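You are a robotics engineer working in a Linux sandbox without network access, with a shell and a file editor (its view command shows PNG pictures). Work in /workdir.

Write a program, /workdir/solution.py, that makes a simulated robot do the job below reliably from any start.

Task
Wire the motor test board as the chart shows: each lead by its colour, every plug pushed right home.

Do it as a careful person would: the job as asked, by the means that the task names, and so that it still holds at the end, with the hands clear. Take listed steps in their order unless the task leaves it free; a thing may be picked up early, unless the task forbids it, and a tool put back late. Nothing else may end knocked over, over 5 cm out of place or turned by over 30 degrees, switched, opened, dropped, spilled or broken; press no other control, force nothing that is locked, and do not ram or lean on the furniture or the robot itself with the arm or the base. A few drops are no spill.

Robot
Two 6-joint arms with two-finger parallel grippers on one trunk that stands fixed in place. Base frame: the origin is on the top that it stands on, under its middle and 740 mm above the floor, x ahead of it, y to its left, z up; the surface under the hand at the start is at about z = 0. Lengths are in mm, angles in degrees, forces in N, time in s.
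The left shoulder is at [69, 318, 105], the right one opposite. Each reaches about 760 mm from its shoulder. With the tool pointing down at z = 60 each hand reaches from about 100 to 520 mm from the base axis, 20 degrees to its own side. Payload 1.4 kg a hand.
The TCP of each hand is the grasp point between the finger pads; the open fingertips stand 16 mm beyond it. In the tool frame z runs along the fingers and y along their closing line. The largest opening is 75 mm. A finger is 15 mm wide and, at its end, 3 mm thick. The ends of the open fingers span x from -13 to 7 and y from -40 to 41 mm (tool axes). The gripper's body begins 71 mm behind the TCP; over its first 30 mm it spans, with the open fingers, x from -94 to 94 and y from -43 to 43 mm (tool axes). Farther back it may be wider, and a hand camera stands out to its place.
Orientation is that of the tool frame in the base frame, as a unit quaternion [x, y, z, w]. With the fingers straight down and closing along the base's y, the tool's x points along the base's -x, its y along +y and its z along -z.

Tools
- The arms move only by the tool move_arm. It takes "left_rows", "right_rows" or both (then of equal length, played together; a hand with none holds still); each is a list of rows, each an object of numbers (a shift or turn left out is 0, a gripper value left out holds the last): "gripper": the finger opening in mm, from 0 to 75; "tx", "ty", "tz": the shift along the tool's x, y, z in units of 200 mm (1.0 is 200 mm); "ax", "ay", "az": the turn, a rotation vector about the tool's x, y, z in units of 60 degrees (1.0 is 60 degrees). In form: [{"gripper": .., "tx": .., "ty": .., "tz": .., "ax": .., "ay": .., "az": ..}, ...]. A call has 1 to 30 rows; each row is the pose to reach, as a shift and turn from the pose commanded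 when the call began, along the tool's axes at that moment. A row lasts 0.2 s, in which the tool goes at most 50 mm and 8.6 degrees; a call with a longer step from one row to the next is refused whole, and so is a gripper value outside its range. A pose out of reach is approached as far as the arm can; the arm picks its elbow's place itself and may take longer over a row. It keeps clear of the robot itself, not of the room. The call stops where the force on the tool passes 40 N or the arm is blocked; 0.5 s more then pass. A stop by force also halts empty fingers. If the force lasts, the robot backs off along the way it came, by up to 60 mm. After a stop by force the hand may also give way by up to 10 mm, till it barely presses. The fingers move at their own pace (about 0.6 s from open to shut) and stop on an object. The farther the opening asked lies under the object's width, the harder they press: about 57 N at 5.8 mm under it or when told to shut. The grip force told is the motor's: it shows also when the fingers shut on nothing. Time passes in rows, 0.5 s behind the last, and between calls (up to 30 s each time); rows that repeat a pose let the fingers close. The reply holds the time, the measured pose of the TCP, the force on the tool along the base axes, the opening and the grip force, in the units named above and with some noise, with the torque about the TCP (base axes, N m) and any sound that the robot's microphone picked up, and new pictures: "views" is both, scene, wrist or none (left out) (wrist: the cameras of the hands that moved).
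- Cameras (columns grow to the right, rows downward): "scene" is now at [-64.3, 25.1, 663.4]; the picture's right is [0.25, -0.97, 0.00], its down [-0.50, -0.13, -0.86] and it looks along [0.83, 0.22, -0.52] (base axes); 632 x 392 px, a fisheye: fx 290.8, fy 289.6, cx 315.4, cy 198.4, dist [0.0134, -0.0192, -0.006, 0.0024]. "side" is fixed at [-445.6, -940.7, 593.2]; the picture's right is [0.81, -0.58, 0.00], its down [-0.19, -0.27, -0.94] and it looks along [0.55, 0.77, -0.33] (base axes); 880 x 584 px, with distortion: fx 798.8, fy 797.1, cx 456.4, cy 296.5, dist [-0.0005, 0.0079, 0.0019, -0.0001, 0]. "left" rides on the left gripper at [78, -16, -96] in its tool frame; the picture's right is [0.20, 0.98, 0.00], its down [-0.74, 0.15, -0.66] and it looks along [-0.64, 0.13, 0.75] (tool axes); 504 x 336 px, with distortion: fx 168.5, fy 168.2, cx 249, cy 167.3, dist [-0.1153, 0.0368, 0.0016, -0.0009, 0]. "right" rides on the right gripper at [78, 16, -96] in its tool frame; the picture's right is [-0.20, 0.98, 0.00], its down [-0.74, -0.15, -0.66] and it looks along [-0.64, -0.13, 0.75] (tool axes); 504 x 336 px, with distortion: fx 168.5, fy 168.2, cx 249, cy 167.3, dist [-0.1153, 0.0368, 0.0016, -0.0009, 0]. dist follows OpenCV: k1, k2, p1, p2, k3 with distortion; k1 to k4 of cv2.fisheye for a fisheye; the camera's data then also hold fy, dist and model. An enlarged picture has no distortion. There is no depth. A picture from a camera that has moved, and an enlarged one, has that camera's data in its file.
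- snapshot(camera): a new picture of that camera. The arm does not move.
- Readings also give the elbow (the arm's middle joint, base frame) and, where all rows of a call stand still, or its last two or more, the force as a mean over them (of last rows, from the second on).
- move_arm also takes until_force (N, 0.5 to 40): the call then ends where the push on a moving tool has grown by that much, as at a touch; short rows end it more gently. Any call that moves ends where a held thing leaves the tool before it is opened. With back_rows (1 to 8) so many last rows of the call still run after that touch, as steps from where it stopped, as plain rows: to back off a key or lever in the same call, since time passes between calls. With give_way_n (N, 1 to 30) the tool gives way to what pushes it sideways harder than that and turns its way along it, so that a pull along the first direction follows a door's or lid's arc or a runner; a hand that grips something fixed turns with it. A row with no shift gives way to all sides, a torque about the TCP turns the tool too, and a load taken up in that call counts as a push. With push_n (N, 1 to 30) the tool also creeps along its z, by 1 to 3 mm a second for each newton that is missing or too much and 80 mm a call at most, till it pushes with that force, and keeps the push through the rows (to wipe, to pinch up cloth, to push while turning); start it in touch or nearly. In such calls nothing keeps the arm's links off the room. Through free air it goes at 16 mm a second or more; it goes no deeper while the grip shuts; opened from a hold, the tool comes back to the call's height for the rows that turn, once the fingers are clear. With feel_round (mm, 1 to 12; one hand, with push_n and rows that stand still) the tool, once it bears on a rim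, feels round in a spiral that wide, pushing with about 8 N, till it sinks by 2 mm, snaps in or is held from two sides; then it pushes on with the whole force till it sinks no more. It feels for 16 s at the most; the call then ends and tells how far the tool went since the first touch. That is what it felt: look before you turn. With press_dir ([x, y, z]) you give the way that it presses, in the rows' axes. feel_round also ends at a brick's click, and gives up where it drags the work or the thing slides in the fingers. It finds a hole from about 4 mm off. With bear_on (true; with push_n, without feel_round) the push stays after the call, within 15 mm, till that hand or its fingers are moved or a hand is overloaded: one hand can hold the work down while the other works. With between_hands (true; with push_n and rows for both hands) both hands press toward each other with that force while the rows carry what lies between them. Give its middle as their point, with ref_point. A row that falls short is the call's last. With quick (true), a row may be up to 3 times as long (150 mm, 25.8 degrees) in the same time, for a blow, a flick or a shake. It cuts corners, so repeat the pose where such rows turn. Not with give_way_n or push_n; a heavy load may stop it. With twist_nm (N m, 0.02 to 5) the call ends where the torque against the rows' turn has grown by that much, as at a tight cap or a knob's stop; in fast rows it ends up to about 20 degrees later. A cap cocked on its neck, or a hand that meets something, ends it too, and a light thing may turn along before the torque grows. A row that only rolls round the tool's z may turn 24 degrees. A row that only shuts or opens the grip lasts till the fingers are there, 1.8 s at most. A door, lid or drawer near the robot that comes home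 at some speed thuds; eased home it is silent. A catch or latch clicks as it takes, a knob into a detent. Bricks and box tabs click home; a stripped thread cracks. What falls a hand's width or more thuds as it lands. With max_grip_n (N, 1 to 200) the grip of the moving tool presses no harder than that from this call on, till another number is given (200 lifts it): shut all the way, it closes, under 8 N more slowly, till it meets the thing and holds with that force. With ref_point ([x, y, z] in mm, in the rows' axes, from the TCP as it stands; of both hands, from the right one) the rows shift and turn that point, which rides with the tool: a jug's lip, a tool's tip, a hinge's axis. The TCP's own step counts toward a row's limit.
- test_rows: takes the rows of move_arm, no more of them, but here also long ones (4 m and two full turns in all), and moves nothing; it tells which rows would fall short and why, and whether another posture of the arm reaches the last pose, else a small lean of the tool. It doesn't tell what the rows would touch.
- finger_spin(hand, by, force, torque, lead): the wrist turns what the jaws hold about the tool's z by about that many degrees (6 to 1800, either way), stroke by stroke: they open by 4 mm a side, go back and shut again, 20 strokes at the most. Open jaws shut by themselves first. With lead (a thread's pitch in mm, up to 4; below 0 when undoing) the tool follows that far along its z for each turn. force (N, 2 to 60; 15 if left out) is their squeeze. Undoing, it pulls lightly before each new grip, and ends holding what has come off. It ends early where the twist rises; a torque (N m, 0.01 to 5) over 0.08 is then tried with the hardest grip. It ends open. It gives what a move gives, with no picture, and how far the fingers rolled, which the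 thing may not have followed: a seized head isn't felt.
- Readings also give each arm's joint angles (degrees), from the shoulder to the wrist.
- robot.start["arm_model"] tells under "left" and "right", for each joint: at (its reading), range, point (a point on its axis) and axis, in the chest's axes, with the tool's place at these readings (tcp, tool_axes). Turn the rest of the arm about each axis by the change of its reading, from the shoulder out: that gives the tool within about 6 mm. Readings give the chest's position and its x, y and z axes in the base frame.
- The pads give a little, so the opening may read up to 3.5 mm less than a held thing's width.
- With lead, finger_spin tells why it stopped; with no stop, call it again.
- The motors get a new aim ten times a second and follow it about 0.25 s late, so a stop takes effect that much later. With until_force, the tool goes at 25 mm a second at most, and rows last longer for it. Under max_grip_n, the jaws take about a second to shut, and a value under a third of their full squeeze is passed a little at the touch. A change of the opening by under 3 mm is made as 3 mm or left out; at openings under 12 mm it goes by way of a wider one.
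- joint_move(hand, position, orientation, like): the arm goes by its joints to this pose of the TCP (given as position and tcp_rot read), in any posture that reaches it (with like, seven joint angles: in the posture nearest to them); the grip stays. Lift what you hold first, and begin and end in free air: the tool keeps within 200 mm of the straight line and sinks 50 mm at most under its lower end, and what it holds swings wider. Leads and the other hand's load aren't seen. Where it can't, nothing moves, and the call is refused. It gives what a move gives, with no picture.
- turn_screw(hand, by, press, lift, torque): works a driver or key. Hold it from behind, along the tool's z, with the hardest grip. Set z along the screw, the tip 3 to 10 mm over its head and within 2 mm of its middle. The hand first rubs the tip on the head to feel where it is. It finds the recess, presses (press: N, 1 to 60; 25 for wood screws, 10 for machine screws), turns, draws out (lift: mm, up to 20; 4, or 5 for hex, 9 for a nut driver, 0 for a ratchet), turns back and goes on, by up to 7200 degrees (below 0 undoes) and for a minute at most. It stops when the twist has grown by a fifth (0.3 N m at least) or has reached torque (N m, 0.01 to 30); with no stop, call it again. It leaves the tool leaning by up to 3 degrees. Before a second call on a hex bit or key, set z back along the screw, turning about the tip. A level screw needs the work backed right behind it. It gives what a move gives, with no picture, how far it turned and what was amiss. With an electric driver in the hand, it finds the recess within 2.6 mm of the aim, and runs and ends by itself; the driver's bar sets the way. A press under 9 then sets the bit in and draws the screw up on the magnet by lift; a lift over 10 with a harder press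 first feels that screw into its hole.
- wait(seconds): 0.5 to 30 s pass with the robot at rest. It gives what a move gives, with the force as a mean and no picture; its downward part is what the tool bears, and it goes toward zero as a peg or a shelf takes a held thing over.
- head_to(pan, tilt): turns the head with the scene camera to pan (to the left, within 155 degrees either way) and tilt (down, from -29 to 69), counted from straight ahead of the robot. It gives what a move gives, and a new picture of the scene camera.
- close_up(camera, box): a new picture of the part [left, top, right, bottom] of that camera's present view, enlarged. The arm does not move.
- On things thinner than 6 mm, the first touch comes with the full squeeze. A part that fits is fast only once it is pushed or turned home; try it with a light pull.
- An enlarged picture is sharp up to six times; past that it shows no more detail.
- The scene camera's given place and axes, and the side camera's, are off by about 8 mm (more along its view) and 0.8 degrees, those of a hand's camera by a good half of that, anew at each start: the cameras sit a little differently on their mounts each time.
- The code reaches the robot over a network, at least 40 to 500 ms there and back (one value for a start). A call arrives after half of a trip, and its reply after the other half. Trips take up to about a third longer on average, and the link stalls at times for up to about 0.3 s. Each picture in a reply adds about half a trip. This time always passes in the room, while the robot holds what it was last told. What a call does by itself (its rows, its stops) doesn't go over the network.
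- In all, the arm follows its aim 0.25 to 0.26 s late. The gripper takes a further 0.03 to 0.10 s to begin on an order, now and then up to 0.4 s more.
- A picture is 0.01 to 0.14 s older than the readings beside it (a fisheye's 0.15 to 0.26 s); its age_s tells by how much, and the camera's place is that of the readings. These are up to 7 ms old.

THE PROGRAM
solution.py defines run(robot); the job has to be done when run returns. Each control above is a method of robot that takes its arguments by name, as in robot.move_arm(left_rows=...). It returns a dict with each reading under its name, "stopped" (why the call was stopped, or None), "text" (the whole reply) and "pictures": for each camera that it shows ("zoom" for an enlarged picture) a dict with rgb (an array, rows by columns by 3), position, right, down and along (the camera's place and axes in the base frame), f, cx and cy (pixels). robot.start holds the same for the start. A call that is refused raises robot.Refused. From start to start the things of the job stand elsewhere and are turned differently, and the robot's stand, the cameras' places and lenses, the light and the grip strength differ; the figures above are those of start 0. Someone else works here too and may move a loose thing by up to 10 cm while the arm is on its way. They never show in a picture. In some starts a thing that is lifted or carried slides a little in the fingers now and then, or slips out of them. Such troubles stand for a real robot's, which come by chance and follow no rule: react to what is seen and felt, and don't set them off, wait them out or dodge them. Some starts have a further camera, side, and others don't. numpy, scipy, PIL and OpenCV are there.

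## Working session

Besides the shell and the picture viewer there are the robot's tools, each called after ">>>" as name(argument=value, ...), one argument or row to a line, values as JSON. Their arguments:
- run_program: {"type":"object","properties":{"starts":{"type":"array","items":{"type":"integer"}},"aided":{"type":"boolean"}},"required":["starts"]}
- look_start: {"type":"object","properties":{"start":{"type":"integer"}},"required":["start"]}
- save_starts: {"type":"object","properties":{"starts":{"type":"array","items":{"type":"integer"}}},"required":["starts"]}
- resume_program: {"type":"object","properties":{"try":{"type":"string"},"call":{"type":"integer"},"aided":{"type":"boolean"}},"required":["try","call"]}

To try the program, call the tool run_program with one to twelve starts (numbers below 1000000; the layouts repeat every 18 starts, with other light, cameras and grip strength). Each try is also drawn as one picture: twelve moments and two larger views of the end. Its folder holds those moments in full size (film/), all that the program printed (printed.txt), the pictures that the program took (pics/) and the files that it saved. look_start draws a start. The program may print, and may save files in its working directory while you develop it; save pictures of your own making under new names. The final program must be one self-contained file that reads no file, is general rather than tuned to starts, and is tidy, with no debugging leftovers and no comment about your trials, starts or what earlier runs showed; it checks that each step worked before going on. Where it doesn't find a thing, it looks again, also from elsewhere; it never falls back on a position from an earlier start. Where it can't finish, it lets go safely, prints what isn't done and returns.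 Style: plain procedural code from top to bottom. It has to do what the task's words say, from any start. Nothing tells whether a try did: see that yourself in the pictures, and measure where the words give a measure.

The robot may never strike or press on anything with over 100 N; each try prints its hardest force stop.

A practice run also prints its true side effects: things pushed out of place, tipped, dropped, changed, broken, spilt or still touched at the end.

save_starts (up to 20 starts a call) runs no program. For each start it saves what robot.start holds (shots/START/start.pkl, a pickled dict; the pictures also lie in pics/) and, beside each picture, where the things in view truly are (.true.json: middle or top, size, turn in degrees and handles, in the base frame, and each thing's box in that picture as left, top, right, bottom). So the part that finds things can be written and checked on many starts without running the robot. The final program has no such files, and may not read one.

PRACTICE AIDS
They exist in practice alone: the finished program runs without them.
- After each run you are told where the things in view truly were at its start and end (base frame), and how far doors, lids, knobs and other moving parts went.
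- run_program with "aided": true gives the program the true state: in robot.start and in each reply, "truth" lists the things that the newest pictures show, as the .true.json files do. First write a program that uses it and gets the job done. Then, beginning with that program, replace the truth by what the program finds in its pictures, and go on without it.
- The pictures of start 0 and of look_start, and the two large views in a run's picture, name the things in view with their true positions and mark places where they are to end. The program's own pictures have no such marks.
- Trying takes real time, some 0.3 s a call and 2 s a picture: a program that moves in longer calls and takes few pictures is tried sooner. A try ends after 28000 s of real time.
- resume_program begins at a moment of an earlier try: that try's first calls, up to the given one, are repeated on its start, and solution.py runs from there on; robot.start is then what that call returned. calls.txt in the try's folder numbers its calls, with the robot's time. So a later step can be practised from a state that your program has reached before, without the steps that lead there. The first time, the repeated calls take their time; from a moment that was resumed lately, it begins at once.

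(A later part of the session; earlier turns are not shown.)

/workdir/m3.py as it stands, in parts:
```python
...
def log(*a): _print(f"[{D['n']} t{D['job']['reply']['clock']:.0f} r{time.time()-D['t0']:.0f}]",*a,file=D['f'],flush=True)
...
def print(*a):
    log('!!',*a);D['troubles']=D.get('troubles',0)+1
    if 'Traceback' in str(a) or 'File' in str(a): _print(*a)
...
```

```bash
cd /workdir; cat dbg.py m3.py m7.py; ls
```

```text
# ======== development only
import pickle,time,traceback,glob,os
np.set_printoptions(precision=1,suppress=True,linewidth=200)
D={'steps':[],'n':0,'rec':[],'t0':time.time(),'log':[],'truth':[]}
_call=call
def call(job,control,**kw):
    t=time.time();D['n']+=1
    r=_call(job,control,**kw)
    if r.get('truth') and r.get('pictures'): D['truth']=r['truth']
    odd=[l for l in r['text'].split('\n') if l and not l.startswith(('left','right','chest','head','clock','Picture','picture','truth'))]
    D['log'].append((D['n'],control,round(time.time()-t,1),r.get('clock'),odd))
    odd=[o[:170] for o in odd if not o.startswith('stops so far')]
    if odd and control not in('close_up','head_to','snapshot'): log('   >>',odd,[f.name for f in traceback.extract_stack()[-7:-1] if f.name not in('g','drive','move')] if odd!=['heard: snap'] else '')
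    return r
def state(job): return pickle.loads(pickle.dumps({k:v for k,v in job.items() if k not in('looks','robot','whole','heaps','reply','camera')}|{'reply':{k:v for k,v in job['reply'].items() if k!='pictures'}}))
def rec(kind,job,view=None,**kw):
    if view is not None: view=dict(view,rgb=np.uint8(np.clip(view['rgb']+.5,0,255)))
    D['rec'].append(dict(kind=kind,n=D['n'],view=view,truth=D['truth'],job=state(job),**kw))
def true_plugs(colour,near=None):
    T=[t for t in D['truth'] if t['name']==colour+' plug']
    if near is not None: T.sort(key=lambda t:length(np.array(t['centre'])-near))
    return T
def say(job,*a): print(f"[{D['n']} t{job['reply']['clock']:.0f} r{time.time()-D['t0']:.0f}]",*a)
def save(job,name):
    pickle.dump(({k:v for k,v in job.items() if k!='robot'},D['n']),open(name+'.pkl','wb'))
def restore(robot):
    for f in sorted(glob.glob('/workdir/runs/*/job*.pkl'))[::-1]:
        job,n=pickle.load(open(f,'rb'))
        if all(np.allclose(job['reply'][h+k],robot.start[h+k],atol=a) for h in HANDS for k,a in(('_position',.35),('_joint angles',.11))) and abs(job['reply']['clock']-robot.start['clock'])<1.5:
            job={**new_job_keys(),**job,'robot':robot};D['n']=n;return job
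def run(robot):
    job=new_job(robot) if robot.start['clock']<0.5 else restore(robot)
    try: main(job)
    except Exception: print(traceback.format_exc()[-300:])
    finally:
        pickle.dump((D['rec'],{k:job[k] for k in('heaps','camera')}),open('rec.pkl','wb'));pickle.dump(D['log'],open('log.pkl','wb'))
def new_job_keys():
    class R: start=pickle.load(open('/workdir/shots/0/start.pkl','rb'))
    return new_job(R)
def hook(name,after=None,before=None):
    f=globals()[name]
    def g(*a,**k):
        if before: before(*a,**k)
        r=f(*a,**k)
        if after: after(r,*a,**k)
        return r
    globals()[name]=g
def B(job,p): return to_board(job['board'],p).round().astype(int)
def f1(x): return round(float(x),1)
_print=print
def log(*a): _print(f"[{D['n']} t{D['job']['reply']['clock']:.0f} r{time.time()-D['t0']:.0f}]",*a,file=D['f'],flush=True)
class Enough(BaseException): pass
def print(*a):
    log('!!',*a);D['troubles']=D.get('troubles',0)+1
    if 'Traceback' in str(a) or 'File' in str(a): _print(*a)
def tr(job): return [(B(job,t['centre']).tolist(),t.get('tilt')) for t in true_plugs(D['c'])]
def begin(job,c,s):
    D.update(c=c);call(job,'wait',seconds=.5);save(job,f"job{D['n']}");log('==',c,empty_sockets(job,c),'stuck'*s)
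    if D.get('troubles',0)>=TROUBLES or time.time()-D['t0']>SECONDS: raise Enough
hook('solve_calibration',lambda r,job,s,t:log('cal',round(r,2),job['board'],list(t),[len(v) for v in s.values()]))
hook('next_plug',before=begin)
hook('track_board',lambda r,job:(D['b'] is job['board'] or log('  board moved',job['board']-D['b']),rec('board',job,r[0])),lambda job:D.update(b=job['board']))
hook('pull_out',lambda r,job,h,n:log(' pulled',h,n,*D['steps']),lambda *a:D.update(steps=[]))
hook('set_grip',lambda r,job,h,o,force=200:o==0 and force==200 and traceback.extract_stack()[-3].name in('pick','pull_out') and log('  shut',opening(job,h),tool_point(true_pose(job,h),PAD)-D['aim']))
hook('free_hand',before=lambda job,c:log('  free',opening(job,job['busy']),*D.get('steps',[])))
hook('find_plugs',lambda r,job,v,c,near,rad:(rec('hand' if rad<100 else 'head',job,v,near=near,radius=rad,colour=c),log('  see',rad,[(B(job,p[0]).tolist(),round(heading(p[1])),round(float(q),2)) for p,q in r[:3]])))
hook('pick',lambda r,job,h,c,p,*a:log(' picked',h,hinge(r),round(held_angle(r)),opening(job,h)))
hook('put_down',lambda r,job,*a:log(' put down',B(job,job['last seen'][D['c']][0])))
hook('lay_other_plug',lambda r,job,*a:log(' laid',B(job,job['last seen'][D['c']][0])))
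hook('look_at_held',lambda r,job,h,held:rec('held',job,r,hand=h,colour=D['c'],held=held))
hook('fit_held',lambda r,v,c,held,*a:log('  held',hinge(r[0]),f1(held_angle(r[0])),'exp',f1(held_angle(held)),round(float(r[1]),2),opening(D['job'],D['job']['busy']),tr(D['job'])))
def step(r,job,h,p):
    held,w=D['sw'];q=tool_point(true_pose(job,h),hinge(held))-w[0];D['steps'].append(f"{q@w[1]-PIN_RADIUS:.0f},{q[2]:.0f},{(job['command'][h]-read_joints(job,h))[3]:.1f},{opening(job,h)}")
hook('press_on',lambda *a:'swing' in [f.name for f in traceback.extract_stack()] and step(*a))
hook('swing',lambda r,job,h,held,w:log('  swung at',B(job,w[0]),round(heading(w[1])),*D['steps']),lambda job,h,held,w:D.update(sw=(held,w),steps=[]))
hook('socket_near',lambda r,v,g:D.update(sq=r[1]))
hook('touch_and_look',lambda r,job,h,held,c,v,s,az,side:log('  touch az',round(az),'hinge',hinge(r[0]),'socket off',(r[1]-s)[:2],round(D['sq'],2)))
hook('come_down',lambda r,job,h,p,t,tol,b:D.update(aim=t) or tol<1 and log('  down',tool_point(true_pose(job,h),p)-t))
hook('pushing',lambda r,h,j,p,f:D['steps'].append(f"{TOP-tool_point(true_pose(D['job'],h),p)[2]:.1f}/{D['job']['reply'][h+'_ft_force'][2]:.0f}"))
hook('anchor',before=lambda job,h:log('  anchor',h,job['command'][h]-read_joints(job,h)))
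hook('plan_grasp',lambda r,job,h,p,like=None:like and r[1] and log('  plan',h,round(r[0]),r[2],read_joints(job,h).round()))
hook('push_home',lambda r,job,h,held,az,s:log('  push',r,tool_point(true_pose(job,h),pin_end(held))-s,job['sounds'],*D['steps']),lambda *a:D.update(steps=[]))
def main(job):
    D['job']=job;D['f']=open('log.txt','w')
    try:
        if not job['wiring']: prepare(job)
        if 'looks' not in job: job['chart']=(job['board'],job['chart'][0]);[park(job,h) for h in HANDS];remember_board(job)
        for c in ORDER or lead_order(job): wire(job,c)
    except Enough: pass
    if holds_lead(job,job['busy']): let_go(job,job['busy'])
    inspect(job)
    rec('end',job,look_from_head(job,from_board(job['board'],[20,0,40]),230))
    _print(len(job['seated']),'seated',D.get('troubles',0),'troubles',round(time.time()-D['t0']),'s')
ORDER=None;TROUBLES=4;SECONDS=1200
TROUBLES=12;SECONDS=3600
__pycache__
ba.pkl
ba.py
black.pkl
boards.pkl
build.sh
cal.pkl
cal.py
cal2.pkl
cloth.py
dbg.py
e.py
e1.py
e2.py
e3.py
e4.py
e5.py
e6.py
e7.py
e8.py
ed.py
ends.py
kin.py
last.py
lg.py
lib0.py
m1.py
m2.py
m3.py
m4.py
m5.py
m6.py
m7.py
m8.py
m9.py
mock.py
mock2.py
mont.py
off.py
pics
pics.py
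runs
selfedge.pkl
shots
show.py
sm.py
solution.py
src
src_024
src_026
start0
t.py
t1.py
t2.py
t3.py
t4.py
t5.py
t6.py
t7.py
t8.py
t9.py
tcal.py
tfind.py
theld.py
util.py
v
vis0.py
```

```bash
cd /workdir && cat lg.py show.py; python3 lg.py 034_start13 280 800 150
```

```text
# python3 lg.py RUN a b : log lines of calls a..b
import sys,re
for l in open(f'/workdir/runs/{sys.argv[1]}/log.txt'):
    m=re.match(r'\[(\d+) t\d+ r\d+\] *(.*)',l)
    if m and int(sys.argv[2])<=int(m.group(1))<=int(sys.argv[3]) and not m.group(2).endswith(('0 []',"snap'] ")): print(m.group(1),re.sub(' +',' ',m.group(2))[:int(sys.argv[4]) if len(sys.argv)>4 else 170])
# python3 show.py RUN:n,n,... ... : recorded views at/before these calls
from off import *
ims=[]
for a in sys.argv[1:]:
    run,ns=a.split(':');R=[r for r in recs(run) if r['dir']==run]
    for n in ns.split(','):
        kind={'h':'hand','e':'head','d':'held','b':'board','z':'end'}[n[0]];r=[r for r in R if r['kind']==kind and r['n']<=int(n[1:])][-1];v=r['view'];job=r['job']
        im=bgr(v);g=min(2.2,110/np.median(im));im=np.uint8(np.clip(im*max(g,1),0,255));txt=''
        if kind in('hand','head'):
            for p,q in find_plugs(job,v,r['colour'],r['near'],r['radius']): draw_plug(im,v,p);txt+=f' {q:.2f}'
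            cv2.drawMarker(im,tuple(np.int32(to_pixel(v,r['near']))),(0,255,255),0,10)
        if kind=='held':
            f,c=fit_held([v],r['colour'],r['held'],3,8);draw_plug(im,v,f);txt=f' {held_angle(f):.0f} {c:.2f}'
        im=cv2.resize(im,None,fx=(k:=int(os.environ.get('H',280))/im.shape[0]),fy=k,interpolation=cv2.INTER_AREA);cv2.putText(im,f"{run[9:]}/{r['n']}{txt}",(3,16),0,.55,(0,255,255),2);ims.append(im)
rows=[[]]
for im in ims:
    if sum(i.shape[1] for i in rows[-1])+im.shape[1]>1700: rows.append([])
    rows[-1].append(im)
rows=[np.hstack(r) for r in rows];W=max(r.shape[1] for r in rows)
cv2.imwrite('v/a.png',np.vstack([np.pad(r,((0,0),(0,W-r.shape[1]),(0,0))) for r in rows]))
281 laid [ 74 182 30]
285 held [-4.3 0.3 5.1] 25.8 exp 25.0 0.77 10.1 [([57, 28, 69], 4), ([57, 106, 20], 73)]
289 held [-4.3 0.3 5.1] 25.8 exp 25.8 0.76 10.1 [([116, 42, 53], 1), ([59, 105, 20], 73)]
289 touch az 9 hinge [-4.1 0.2 4.6] socket off [-2. -0.5] 0.46
297 down [-0.3 0. -2.2]
302 push True [ 0.3 -0.1 -9.2] ['snap'] 2.2/4 5.3/13 10.4/16 13.2/20
309 == yellow ['2'] 
321 shut 10.3 [ 2.7 -0.6 0.1]
325 >> ['heard: pop'] ['next_plug', 'take_plug', 'pull_out']
326 pulled left B 8.4/1 7.8/-6 7.8/-9 3.9/-12
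328 laid [ 19 152 30]
332 held [-3. 0.9 7.7] 26.8 exp 25.0 0.75 10.1 [([57, 30, 68], 3), ([-24, 113, 21], 72)]
338 held [-2.9 1. 7.7] 26.2 exp 26.8 0.73 10.1 [([112, 43, 53], 2), ([21, 108, 18], 93)]
338 touch az 9 hinge [-0.8 0.4 3.6] socket off [-2.5 0.1] 0.49
343 down [-0. -1.6 -1.9]
348 push True [ 0.6 -0. -8.8] ['snap'] 1.9/4 5.8/13 10.3/16 12.6/22
355 == yellow ['2'] 
367 shut 10.1 [ 3.3 -0.4 0.5]
371 >> ['heard: pop'] ['next_plug', 'take_plug', 'pull_out']
372 pulled left B 8.0/1 7.4/-9 7.0/-9 4.4/-11
374 laid [ 96 -111 30]
378 held [-2.3 1.1 8.8] 25.8 exp 25.0 0.71 10.1 [([56, 26, 68], 2), ([41, -108, 38], 70)]
382 held [-2.3 1.2 8.8] 25.7 exp 25.8 0.71 10.1 [([114, 44, 53], 2), ([56, -91, 38], 85)]
382 touch az 9 hinge [0.1 0.5 3.8] socket off [-1.7 -0.1] 0.43
386 down [-0.5 -1.4 -2. ]
391 push True [-0. 0.5 -9.1] ['snap'] 2.0/5 5.3/10 10.2/15 12.6/21
398 == yellow ['2'] 
400 see 180 [([64, -93, 35], -157, 0.92), ([80, -87, 18], -158, 0.71)]
403 see 55 [([59, -94, 37], -158, 0.87)]
403 plan left 14 28 [ 7. 25. 85. 81. 82. 33.]
407 shut 10.3 [-2.1 0.1 -1.9]
408 picked left [-6.7 0. 6.5] 71 10.1
412 held [-6.2 -0.1 6.6] 75.6 exp 70.7 0.72 10.1 [([113, 34, 44], 2), ([74, 25, 59], 57)]
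428 swung at [59 30 21] 2 35,25,-1.8,10.8 33,23,-0.6,10.8 32,22,1.4,10.8 31,21,2.3,10.8 29,21,3.7,10.8 29,21,4.7,10.8 23,18,5.4,10.8 15,14,6.5,11.0 2,24,5
429 held [-8.8 -0.3 3.4] 37.1 exp 24.0 0.67 10.1 [([114, 34, 45], 4), ([72, 25, 60], 19)]
441 swung at [59 30 21] 2 5,28,-0.3,10.8 3,33,1.5,10.8 3,32,2.7,10.8 3,32,3.6,10.8 3,32,4.5,10.8 2,32,5.2,10.8
442 held [-9.2 -0.4 3.5] 37.0 exp 24.0 0.71 10.1 [([114, 34, 45], 3), ([69, 26, 61], 18)]
453 swung at [59 30 21] 2 5,28,-0.1,10.8 3,32,1.7,10.8 3,32,2.8,10.8 3,32,3.8,10.8 2,32,4.6,10.8
454 held [-9.3 -0.3 3.6] 36.6 exp 24.0 0.68 10.1 [([114, 34, 45], 3), ([70, 27, 61], 18)]
454 !! yellow lead: the plug cannot be stood up
454 free 10.1 5,28,-0.1,10.8 3,32,1.7,10.8 3,32,2.8,10.8 3,32,3.8,10.8 2,32,4.6,10.8
459 put down [ 48 221 6]
464 == yellow ['2'] 
469 see 180 [([69, 201, 6], 171, 0.64)]
473 see 55 [([68, 195, 11], 152, 0.98)]
473 plan left 34 28 [-40. 27. 86. 70. 74. -43.]
476 see 55 [([69, 193, 6], 152, 0.67)]
476 plan left 236 28 [-31. 34. 74. 83. 86. -55.]
479 see 55 [([70, 194, 8], 153, 0.78)]
479 plan left 89 28 [-39. 26. 87. 73. 75. -63.]
482 see 55 [([68, 194, 10], 152, 0.76)]
482 plan left 34 28 [-39. 36. 71. 86. 71. -62.]
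487 shut 0.0 [-0.5 -0.3 5.8]
487 !! yellow lead: the fingers did not close on the plug alone
487 free 0.0 5,28,-0.1,10.8 3,32,1.7,10.8 3,32,2.8,10.8 3,32,3.8,10.8 2,32,4.6,10.8
494 == yellow ['2'] 
500 see 360 [([64, 192, 6], 178, 0.48)]
505 see 360 [([64, 192, 6], 177, 0.51)]
507 see 180 [([61, 192, 7], 172, 0.6)]
511 see 55 [([64, 186, 10], 162, 0.66)]
511 plan left 34 28 [-39. 36. 72. 85. 73. -44.]
516 shut 0.0 [-2. 0.1 2.9]
516 !! yellow lead: the fingers did not close on the plug alone
516 free 0.0 5,28,-0.1,10.8 3,32,1.7,10.8 3,32,2.8,10.8 3,32,3.8,10.8 2,32,4.6,10.8
523 == yellow ['2'] 
529 see 360 [([63, 196, 6], 164, 0.48)]
534 see 360 [([63, 196, 6], 160, 0.53)]
536 see 180 [([62, 197, 6], 162, 0.68)]
540 see 55 [([63, 190, 9], 152, 0.74)]
540 plan left 256 28 [-41. 34. 75. 83. 69. -55.]
544 shut 9.9 [-0.6 -0.9 2. ]
545 picked left [-4.6 0. 14. ] 94 9.9
549 held [-0.9 1. 13.3] 91.2 exp 93.7 0.76 9.9 [([114, 34, 45], 2), ([70, 28, 56], 55)]
564 swung at [59 30 21] 2 25,20,0.8,10.6 24,22,2.1,10.6 23,23,3.0,10.6 21,25,3.4,10.8 18,26,3.8,10.8 15,28,4.0,10.8 9,29,3.4,10.8 6,31,3.8,10.8 1,32,3.9,1
565 held [-1.8 0.3 12.1] 32.4 exp 24.0 0.68 9.9 [([114, 34, 45], 2), ([67, 26, 65], 11)]
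575 swung at [59 30 21] 2 5,30,0.3,10.6 4,33,1.7,10.6 3,32,2.8,10.6 2,32,3.7,10.6
576 held [-1.9 0.1 12. ] 28.9 exp 24.0 0.66 9.9 [([114, 34, 45], 2), ([68, 27, 63], 9)]
580 held [-2.1 0.1 12.1] 29.7 exp 28.9 0.66 9.9 [([114, 34, 45], 2), ([45, 34, 53], 2)]
580 touch az 8 hinge [-3.4 0.5 14.8] socket off [-1.6 -1.1] 0.54
582 down [-0.2 0.1 -3.5]
587 push True [ 0.5 0.3 -8.7] ['snap'] 3.5/8 5.1/13 12.2/16 13.3/17
594 == green ['C', '3'] 
600 see 360 [([85, -447, 6], 102, 0.78), ([126, -438, 6], 102, 0.77)]
602 see 180 [([84, -447, 6], 104, 0.99), ([125, -438, 6], 103, 0.98)]
605 see 55 [([124, -429, 6], 104, 1.03), ([84, -438, 6], 105, 1.03)]
605 plan right 0 28 [ 5. 20. 103. 61. 66. 78.]
609 shut 10.6 [-2. 0.7 -2.8]
610 picked right [-5. 0. 5.2] 64 10.6
615 put down [ 50 -320 6]
619 == green ['C', '3'] 
621 see 180 [([109, -342, 7], -66, 1.05), ([56, -327, 6], -132, 1.05)]
623 anchor left [ 0.4 1.6 1.7 -0.6 -0.9 0.1]
625 see 55 [([52, -324, 6], -131, 1.06), ([105, -339, 6], -70, 0.95)]
625 plan left 0 28 [30. 39. 71. 75. 64. 80.]
629 shut 10.4 [-0.2 -1.1 -0.4]
630 picked left [-5.9 0. 7.7] 64 10.4
632 laid [ 37 -166 30]
636 held [-4.5 0. 8.1] 62.4 exp 64.3 0.78 10.4 [([74, -35, 60], 41), ([78, -109, 21], 72)]
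647 swung at [ 59 -30 21] 2 18,22,-0.3,11.2 15,26,1.8,11.2 9,26,2.1,11.0 3,30,2.2,11.0 -2,31,2.5,11.0
648 held [-4.7 0.1 7.6] 15.5 exp 24.0 0.61 10.1 [([66, -34, 64], 6), ([79, -102, 21], 70)]
652 held [-4.6 0.2 7.6] 15.1 exp 15.5 0.53 10.1 [([119, -51, 53], 0), ([79, -96, 21], 70)]
652 touch az -5 hinge [-4.8 0.2 8. ] socket off [-2.6 -1.4] 0.6
655 down [-0.1 0.4 -1.8]
660 push True [ 0.1 -0. -8.5] ['snap'] 1.8/4 4.8/12 9.7/16 10.2/20
667 == green ['3'] 
669 see 180 [([82, -84, 19], -126, 0.94)]
673 see 55 []
673 !! green lead: the plug is not where it seemed to be
673 free 40.1 1.8/4 4.8/12 9.7/16 10.2/20
681 == green ['3'] 
683 see 180 [([82, -83, 18], -129, 0.86)]
685 see 180 [([82, -84, 19], -127, 0.9)]
687 see 360 [([80, -83, 20], -127, 0.71)]
690 see 360 [([81, -83, 19], -128, 0.71)]
695 shut 10.1 [ 1.7 -0.2 0.1]
698 >> ['heard: pop'] ['next_plug', 'take_plug', 'pull_out']
699 pulled left C 8.4/0 7.8/-6 7.4/-10
701 laid [ 37 -166 30]
705 held [-4.9 0.3 4.3] 31.7 exp 25.0 0.82 10.1 [([57, -36, 69], 10), ([78, -58, 21], 70)]
709 held [-5. 0.2 4.1] 32.0 exp 31.7 0.77 10.1 [([117, -53, 53], 0), ([73, -56, 21], 70)]
709 touch az -5 hinge [-4.3 0.1 2.9] socket off [-3.4 -1.2] 0.5
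713 down [-0.7 0.6 -2.1]
718 push True [ 0.1 -1. -8.6] ['snap'] 2.1/4 5.5/11 10.9/17 14.4/21
725 == green ['3'] 
729 see 360 [([76, -51, 23], -129, 0.49)]
731 see 180 [([76, -52, 22], -131, 0.48)]
735 see 55 [([72, -47, 33], -140, 0.55)]
735 plan left 36 28 [ 11. -6. 122. 57. 86. -115.]
738 see 55 [([75, -51, 18], -132, 0.75)]
738 !! green lead: the plug is out of reach
738 free 40.1 2.1/4 5.5/11 10.9/17 14.4/21
745 == green ['3'] 
747 see 180 [([76, -52, 22], -131, 0.49)]
749 see 180 [([76, -52, 22], -131, 0.48)]
751 see 360 [([76, -51, 23], -129, 0.5)]
753 see 180 [([76, -52, 22], -131, 0.48)]
756 see 55 [([71, -52, 28], -141, 0.75)]
756 plan left 222 28 [ -1. 4. 111. 55. 82. 23.]
759 see 55 [([74, -50, 18], -130, 1.03)]
759 !! green lead: the plug is out of reach
759 free 40.1 2.1/4 5.5/11 10.9/17 14.4/21
766 == green ['3'] 
768 see 180 [([80, -48, 24], -128, 0.41)]
770 see 180 [([76, -52, 23], -131, 0.48)]
772 see 360 [([77, -51, 23], -128, 0.49)]
774 see 180 [([76, -52, 22], -131, 0.48)]
777 see 55 [([71, -52, 28], -141, 0.66)]
777 plan left 222 28 [ -0. 4. 112. 54. 82. 24.]
780 see 55 [([74, -50, 18], -130, 1.03)]
780 plan left 382 28 [ 4. 21. 91. 79. 91. 47.]
783 see 55 [([74, -50, 20], -129, 0.62), ([64, -67, 36], -127, 0.44)]
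783 plan left 298 28 [ 22. 24. 91. 82. 116. 60.]
786 see 55 []
786 !! green lead: the plug is not where it seemed to be
786 free 40.1 2.1/4 5.5/11 10.9/17 14.4/21
793 == green ['3'] 
795 see 180 [([79, -48, 24], -128, 0.41)]
797 see 180 [([76, -52, 23], -131, 0.49)]
799 see 360 [([76, -51, 23], -128, 0.49)]
```

```bash
cd /workdir && OMP_NUM_THREADS=1 H=400 python3 show.py 034_start13:b309,b355,b398,h673,b725,h738,h486,h511
```

```text
(no output)
```

View /workdir/v/a.png

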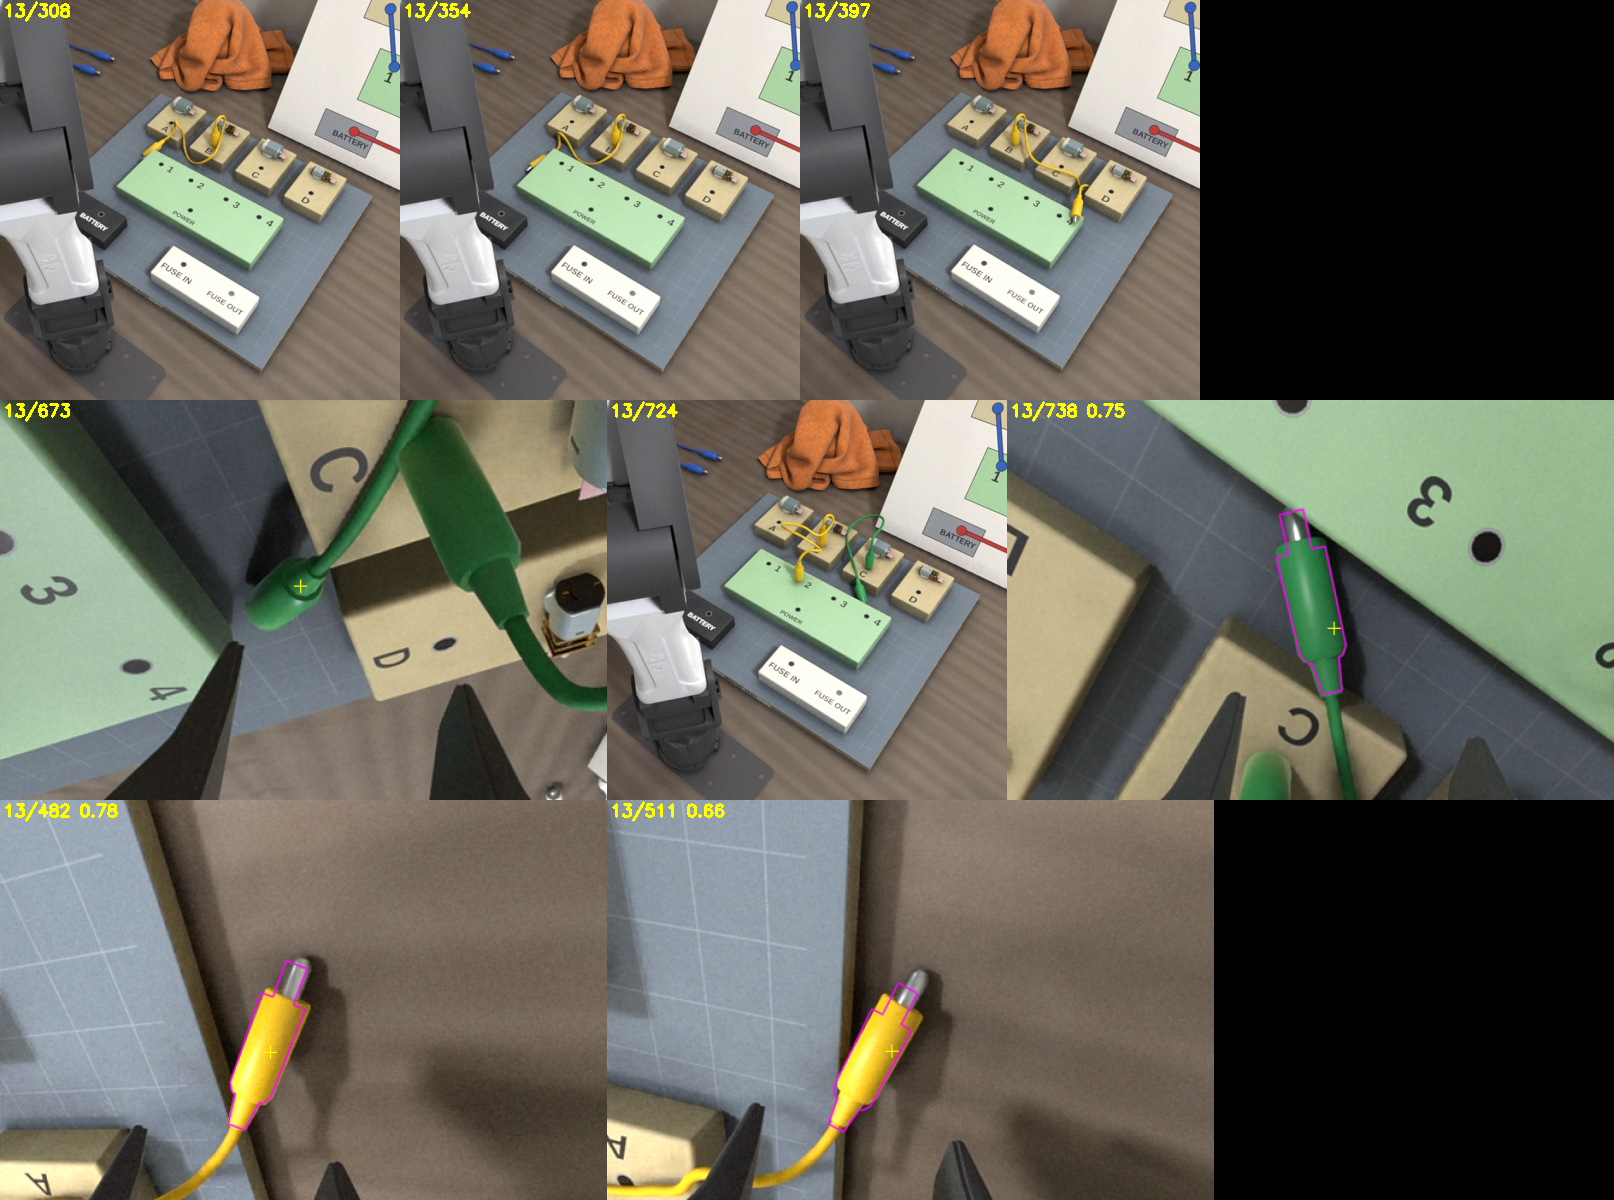

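```bash
cd /workdir && cat > t10.py <<'E'
import re,glob,sys,numpy as np
for d in sorted(sum([glob.glob(f'runs/{r}_*/log.txt') for r in sys.argv[1:]],[])):
    L=open(d).read().split('\n');out=[]
    for i,l in enumerate(L):
        if '==' in l: c=l.split('== ')[1]
        if 'picked' in l or 'pulled' in l: h=l.split('] ')[1].split()[:2]
        if ' laid ' in l:
            aim=np.array(re.findall(r'-?\d+',l.split('laid')[1]),float)
            for m in L[i+1:i+4]:
                if ' held ' in m:
                    t=m.split('exp')[1];t=t[t.index('['):];print(d[5:-8],l.split()[0][1:],c.strip(),*h,aim[:2],t);break
E
python3 t10.py 030 031 032 033 034
```

```text
031_start0 96 black ['FUSE OUT', 'POWER'] picked left [-219.  -77.] [([-38, -53, 54], 56), ([-136, -137, 13], 71)]
031_start0 147 black ['POWER'] stuck pulled left [-172. -220.] [([-61, -52, 67], 2), ([-131, -155, 13], 60)]
031_start0 244 red ['BATTERY', 'FUSE IN'] picked left [-119.  233.] [([-74, 43, 56], 57), ([-72, 164, 21], 71)]
031_start0 339 red ['BATTERY', 'FUSE IN'] stuck picked left [-118.  233.] [([-65, 157, 19], 78), ([-73, 47, 54], 34)]
031_start4 108 black ['FUSE OUT', 'POWER'] picked left [-129. -247.] [([-41, -53, 55], 61), ([-88, -193, 8], 81)]
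031_start4 163 black ['POWER'] stuck pulled right [ -68. -258.] [([-55, -54, 66], 1), ([-59, -203, 8], 79)]
031_start4 264 red ['BATTERY', 'FUSE IN'] picked left [-30. 234.] [([0, 125, 21], 70), ([-74, 47, 57], 59)]
031_start4 320 red ['FUSE IN'] stuck pulled left [-30. 234.] [([-28, 105, 17], 90), ([-72, 61, 70], 2)]
031_start6 90 black ['FUSE OUT', 'POWER'] picked left [-222. -106.] [([-161, -65, 10], 67), ([-47, -49, 59], 44)]
031_start6 306 black ['FUSE OUT', 'POWER'] picked left [-120. -250.] [([-45, -48, 50], 31), ([-131, -52, 13], 59)]
031_start6 359 black ['FUSE OUT', 'POWER'] stuck picked left [ -74. -258.] [([-47, -50, 59], 43), ([-134, -57, 13], 57)]
031_start6 401 black ['FUSE OUT', 'POWER'] picked left [ -28. -251.] [([-40, -73, 20], 72), ([-48, -49, 66], 60)]
034_start1 116 yellow ['B', '2'] picked left [ 30. 161.] [([63, 28, 58], 45), ([26, 191, 9], 74)]
034_start1 257 yellow ['2'] pulled left [ 73. 182.] [([53, 28, 67], 4), ([47, 186, 12], 60)]
034_start1 374 green ['C', '3'] picked left [  38. -166.] [([14, -193, 11], 64), ([62, -35, 63], 43)]
034_start1 492 green ['3'] pulled left [  38. -166.] [([26, -188, 14], 53), ([49, -34, 67], 4)]
034_start1 564 green ['3'] pulled left [  38. -166.] [([77, -145, 20], 75), ([50, -37, 64], 3)]
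034_start1 674 green ['C', '3'] picked left [  38. -166.] [([40, -124, 20], 73), ([68, -35, 64], 44)]
034_start1 731 green ['C', '3'] picked left [  -7. -124.] [([61, -35, 63], 51), ([70, -79, 19], 80)]
034_start1 817 blue ['A', '1'] picked left [ 89. 262.] [([66, 88, 58], 55), ([116, 194, 9], 76)]
034_start1 857 blue ['A', '1'] picked left [ 45. 246.] [([65, 88, 61], 46), ([43, 239, 6], 90)]
034_start1 989 white ['D', '4'] picked left [  37. -242.] []
034_start1 1025 white ['D', '4'] picked left [ -28. -156.] []
034_start13 122 yellow ['B', '2'] picked left [ 32. 162.] [([43, 199, 8], 81), ([74, 30, 60], 56)]
034_start13 160 yellow ['B', '2'] picked left [ 32. 162.] [([72, 30, 59], 51), ([46, 181, 7], 84)]
034_start13 281 yellow ['2'] pulled left [ 74. 182.] [([57, 28, 69], 4), ([57, 106, 20], 73)]
034_start13 328 yellow ['2'] pulled left [ 19. 152.] [([57, 30, 68], 3), ([-24, 113, 21], 72)]
034_start13 374 yellow ['2'] pulled left [  96. -111.] [([56, 26, 68], 2), ([41, -108, 38], 70)]
034_start13 632 green ['C', '3'] picked left [  37. -166.] [([74, -35, 60], 41), ([78, -109, 21], 72)]
034_start13 701 green ['3'] pulled left [  37. -166.] [([57, -36, 69], 10), ([78, -58, 21], 70)]
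034_start13 815 green ['3'] pulled left [  37. -166.] [([59, -35, 69], 1), ([60, -122, 20], 76)]
034_start13 976 blue ['A', '1'] picked left [ 59. 253.] [([103, 180, 15], 62), ([70, 88, 61], 44)]
034_start13 1165 white ['D', '4'] picked left [  37. -242.] []
034_start13 1310 black ['FUSE OUT', 'POWER'] picked left [-216. -150.] [([21, -206, 9], 77), ([-41, -81, 62], 43)]
034_start6 109 yellow ['B', '2'] picked right [ 29. 160.] [([72, 35, 57], 50), ([39, 226, 8], 82)]
034_start6 234 green ['C', '3'] picked right [  39. -167.] [([63, -188, 10], 68), ([76, -26, 55], 45)]
034_start6 398 blue ['A', '1'] picked left [ 87. 261.] [([74, 95, 53], 46), ([112, 262, 6], 90)]
034_start6 440 blue ['A', '1'] picked left [ 43. 245.] [([93, 190, 8], 80), ([74, 95, 52], 44)]
034_start6 660 white ['D', '4'] picked right [  39. -243.] []
034_start6 686 white ['D', '4'] picked right [  83. -260.] []
034_start8 89 yellow ['B', '2'] picked left [ 28. 159.] [([71, 189, 12], 63), ([85, 30, 60], 53)]
034_start8 193 green ['C', '3'] picked right [  28. -159.] [([44, -185, 16], 48), ([85, -32, 60], 52)]
034_start8 356 blue ['A', '1'] picked left [ 85. 261.] [([84, 90, 58], 56), ([163, 197, 9], 75)]
034_start8 458 white ['D', '4'] picked right [  41. -244.] []
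034_start8 511 white ['D', '4'] picked right [  85. -261.] []
034_start8 549 white ['D', '4'] picked right [ 132. -263.] []
034_start8 623 white ['D', '4'] picked right [ 177. -251.] []
034_start8 685 white ['D', '4'] picked right [ -27. -160.] []
034_start8 727 white ['D', '4'] picked right [  41. -244.] []
034_start8 769 white ['D', '4'] picked right [  85. -261.] []
034_start8 832 white ['D', '4'] picked right [ 132. -263.] []
```

```bash
cd /workdir && python3 lg.py 034_start1 100 680 130 | grep -v -E "down \[-?[0-9]+\.|touch|swung|free|shut" | head -120
```

```text
100 put down [100 320 6]
104 == yellow ['B', '2'] 
106 see 180 [([149, 404, 6], 113, 0.65), ([93, 319, 6], 141, 0.58)]
109 see 55 [([152, 402, 6], 114, 0.98)]
109 plan left 0 28 [-23. 45. 66. 71. 113. -93.]
114 picked left [-7.6 -0. 9. ] 64 10.7
116 laid [ 30 161 30]
120 held [-5.1 -0.2 9.6] 65.0 exp 64.1 0.69 10.7 [([63, 28, 58], 45), ([26, 191, 9], 74)]
132 held [-5.8 -0.4 8.3] 18.9 exp 24.0 0.61 10.0 [([63, 28, 57], 3), ([27, 193, 7], 84)]
136 held [-5.8 -0.3 8.4] 18.6 exp 18.9 0.64 10.0 [([111, 23, 53], 1), ([61, 193, 7], 82)]
150 push True [ 0.2 -1.5 -8.7] ['snap'] 2.0/1 5.1/13 10.2/18 12.3/21
157 == yellow ['2'] 
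159 see 180 [([70, 198, 6], 145, 0.51)]
162 see 55 [([72, 195, 7], 138, 0.83)]
162 plan left 64 28 [-18. 19. 97. 70. 75. -69.]
168 picked left [-4.1 0. 16.7] 85 9.6
172 put down [ 73 228 6]
176 == yellow ['2'] 
178 see 180 [([72, 222, 6], 133, 0.55)]
181 see 55 [([74, 220, 9], 133, 0.92)]
181 plan left 20 28 [ -8. 23. 94. 71. 97. -57.]
187 picked left [-11.2 0. 12.3] 83 10.0
191 held [-11.2 -0.3 12.3] 69.5 exp 83.0 0.65 10.0 [([108, 35, 44], 1), ([72, 29, 53], 39)]
201 >> ['stopped in row 1 (left hand): the held thing left the tool; the commanded pose is now the measured one'] ['stand_up', 'swing'
201 anchor left [ 0.4 -0.5 0.4 0.6 -0.4 0.3]
202 !! yellow lead: stopped in row 1 (left hand): the held thing left the tool; the commanded pose is now the measured one
209 == yellow ['2'] 
215 see 360 [([77, 35, 28], -134, 0.46)]
220 see 360 [([79, 35, 25], -132, 0.44)]
222 see 180 [([75, 32, 23], -134, 0.47)]
225 see 55 []
225 !! yellow lead: the plug is not where it seemed to be
232 == yellow ['2'] 
238 see 360 [([78, 36, 27], -133, 0.45)]
241 see 360 [([79, 36, 25], -132, 0.45)]
254 >> ['heard: pop'] ['next_plug', 'take_plug', 'pull_out']
255 pulled left B 8.6/0 7.6/-9 6.3/-11 4.1/-11
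257 laid [ 73 182 30]
261 held [-5. -0. 4.] 25.0 exp 25.0 0.73 10.0 [([53, 28, 67], 4), ([47, 186, 12], 60)]
265 held [-5. -0. 4.1] 25.0 exp 25.0 0.72 10.0 [([109, 22, 53], 1), ([47, 186, 13], 60)]
274 push True [ 0.5 -0.3 -8.6] ['snap'] 2.3/3 5.1/10 10.4/17 12.9/21
281 == yellow ['2'] 
283 see 180 [([57, 192, 6], 149, 0.55)]
286 see 55 [([53, 187, 15], 119, 0.78)]
286 plan left 14 28 [-20. 24. 91. 78. 71. -68.]
289 see 55 [([53, 188, 16], 121, 0.64)]
289 plan left 14 28 [ -1. 14. 104. 69. 98. -64.]
294 picked left [-6.8 0. 8.5] 69 10.4
298 held [-5. 0.1 10. ] 47.9 exp 68.8 0.7 10.4 [([108, 35, 44], 1), ([68, 30, 57], 26)]
311 held [-6.7 -0.2 6.9] 26.4 exp 24.0 0.67 10.0 [([108, 35, 44], 1), ([61, 28, 68], 6)]
315 held [-6.8 -0.3 6.8] 27.1 exp 26.4 0.69 10.0 [([108, 35, 44], 1), ([36, 16, 53], 1)]
323 push True [ 0.5 0.6 -8.5] ['snap'] 2.5/8 4.9/12 10.5/17 13.9/18
330 == green ['C', '3'] 
336 see 360 [([45, -365, 6], 83, 0.79), ([86, -368, 7], 79, 0.73)]
338 see 180 [([44, -365, 6], 85, 1.04), ([85, -368, 6], 83, 1.02)]
341 see 55 [([46, -356, 6], 87, 1.03), ([87, -359, 6], 87, 0.99)]
341 plan right 14 28 [ 5. 12. 109. 59. 79. 104.]
346 picked right [-5.8 0. 7. ] 79 10.4
352 put down [-100 -320 6]
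357 == green ['C', '3'] 
359 see 180 [([-104, -330, 8], -1, 1.03), ([-77, -312, 7], -15, 0.85)]
362 anchor left [-0.4 1.5 -0.5 -0.2 -0.3 -0.4]
364 see 55 [([-74, -308, 8], -14, 1.08), ([-100, -326, 6], 0, 1.06)]
364 plan left 0 28 [ 89. 39. 74. 68. 113. -95.]
371 picked left [-8.9 0. 12.9] 64 10.4
374 laid [ 38 -166 30]
378 held [-7.2 0.1 11.7] 64.4 exp 64.3 0.66 10.0 [([14, -193, 11], 64), ([62, -35, 63], 43)]
391 held [-8.2 -0.4 9.7] 20.7 exp 24.0 0.64 10.0 [([15, -196, 9], 71), ([63, -32, 63], 2)]
395 held [-8.2 -0.4 9.9] 20.5 exp 20.7 0.68 10.0 [([22, -195, 8], 80), ([108, -54, 53], 1)]
404 down [ 1.5 -0.5 -0.8]
409 push True [-0.7 -0.1 -8.6] ['snap'] 0.8/3 4.9/11 10.5/17 11.6/21
416 == green ['3'] 
418 see 180 [([32, -194, 6], -155, 1.05)]
421 see 55 [([33, -190, 7], -153, 1.09)]
421 plan left 262 22 [ 50. 40. 65. 83. 100. 73.]
426 picked left [-21.3 0. 19.4] 102 10.0
430 put down [ 31 -143 18]
434 == green ['3'] 
436 see 180 [([35, -136, 19], -158, 1.05)]
439 see 55 [([35, -132, 18], -153, 1.06)]
439 plan left 48 28 [36. 38. 67. 86. 89. 56.]
444 picked left [-5.4 0. 13.4] 99 10.4
448 held [-6.6 0.8 11.7] 81.1 exp 99.3 0.67 10.4 [([64, -36, 56], 40), ([109, -41, 44], 0)]
459 >> ['stopped in row 1 (left hand): the held thing left the tool; the commanded pose is now the measured one'] ['stand_up', 'swing'
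459 anchor left [ 0.4 -0.7 -0.7 0.6 -0.6 0.1]
460 !! green lead: stopped in row 1 (left hand): the held thing left the tool; the commanded pose is now the measured one
467 == green ['3'] 
473 see 360 [([75, -22, 20], 132, 0.5)]
478 see 360 [([75, -22, 20], 131, 0.5)]
489 >> ['heard: pop'] ['next_plug', 'take_plug', 'pull_out']
490 pulled left C 8.4/2 7.4/-7 6.7/-10 3.4/-9
492 laid [ 38 -166 30]
496 held [-3.9 0.1 5.8] 26.3 exp 25.0 0.71 10.0 [([26, -188, 14], 53), ([49, -34, 67], 4)]
500 held [-4. 0.2 5.8] 26.3 exp 26.3 0.73 10.0 [([26, -189, 14], 55), ([106, -52, 53], 2)]
504 down [ 0. 0.4 -1.6]
509 push True [ 0.1 -0.2 -8.6] ['snap'] 1.6/6 5.4/12 10.8/17 13.1/20
516 == green ['3'] 
518 see 180 [([33, -188, 18], -138, 0.78)]
521 see 55 [([34, -188, 21], -119, 0.82)]
521 plan left 7 28 [36. 32. 79. 73. 77. 74.]
524 see 55 [([36, -187, 20], -119, 0.67)]
524 plan left 0 28 [32. 26. 91. 65. 70. 90.]
529 picked left [-3.1 0. 6.6] 16 9.2
530 >> ['stopped in row 16 (left hand): the held thing left the tool; the commanded pose is now the measured one'] ['next_plug', 'stan
530 anchor left [ 0. -3.9 28.4 -26.7 6. -10.4]
531 !! green lead: stopped in row 16 (left hand): the held thing left the tool; the commanded pose is now the measured one
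538 == green ['3'] 
544 see 360 [([197, -34, 6], 109, 0.42), ([150, -45, 56], 110, 0.41)]
561 >> ['heard: pop'] ['next_plug', 'take_plug', 'pull_out']
562 pulled left C 8.1/0 7.2/-5 6.5/-9 4.5/-12
564 laid [ 38 -166 30]
568 held [-4.4 0.2 5.1] 25.3 exp 25.0 0.68 10.0 [([77, -145, 20], 75), ([50, -37, 64], 3)]
572 held [-4.3 0.1 5. ] 25.2 exp 25.3 0.66 10.0 [([82, -160, 17], 90), ([106, -53, 53], 2)]
583 push True [ 0.3 -0.4 -8.8] ['snap'] 1.7/3 5.2/12 11.0/16 12.4/21
590 == green ['3'] 
592 see 180 [([87, -165, 20], -51, 1.03)]
595 see 55 [([90, -160, 20], -56, 0.98)]
595 plan left 215 28 [ 41. 46. 53. 80. 88. -12.]
600 picked left [21.5 0. 5. ] -79 10.0
604 put down [ 31 -143 18]
```

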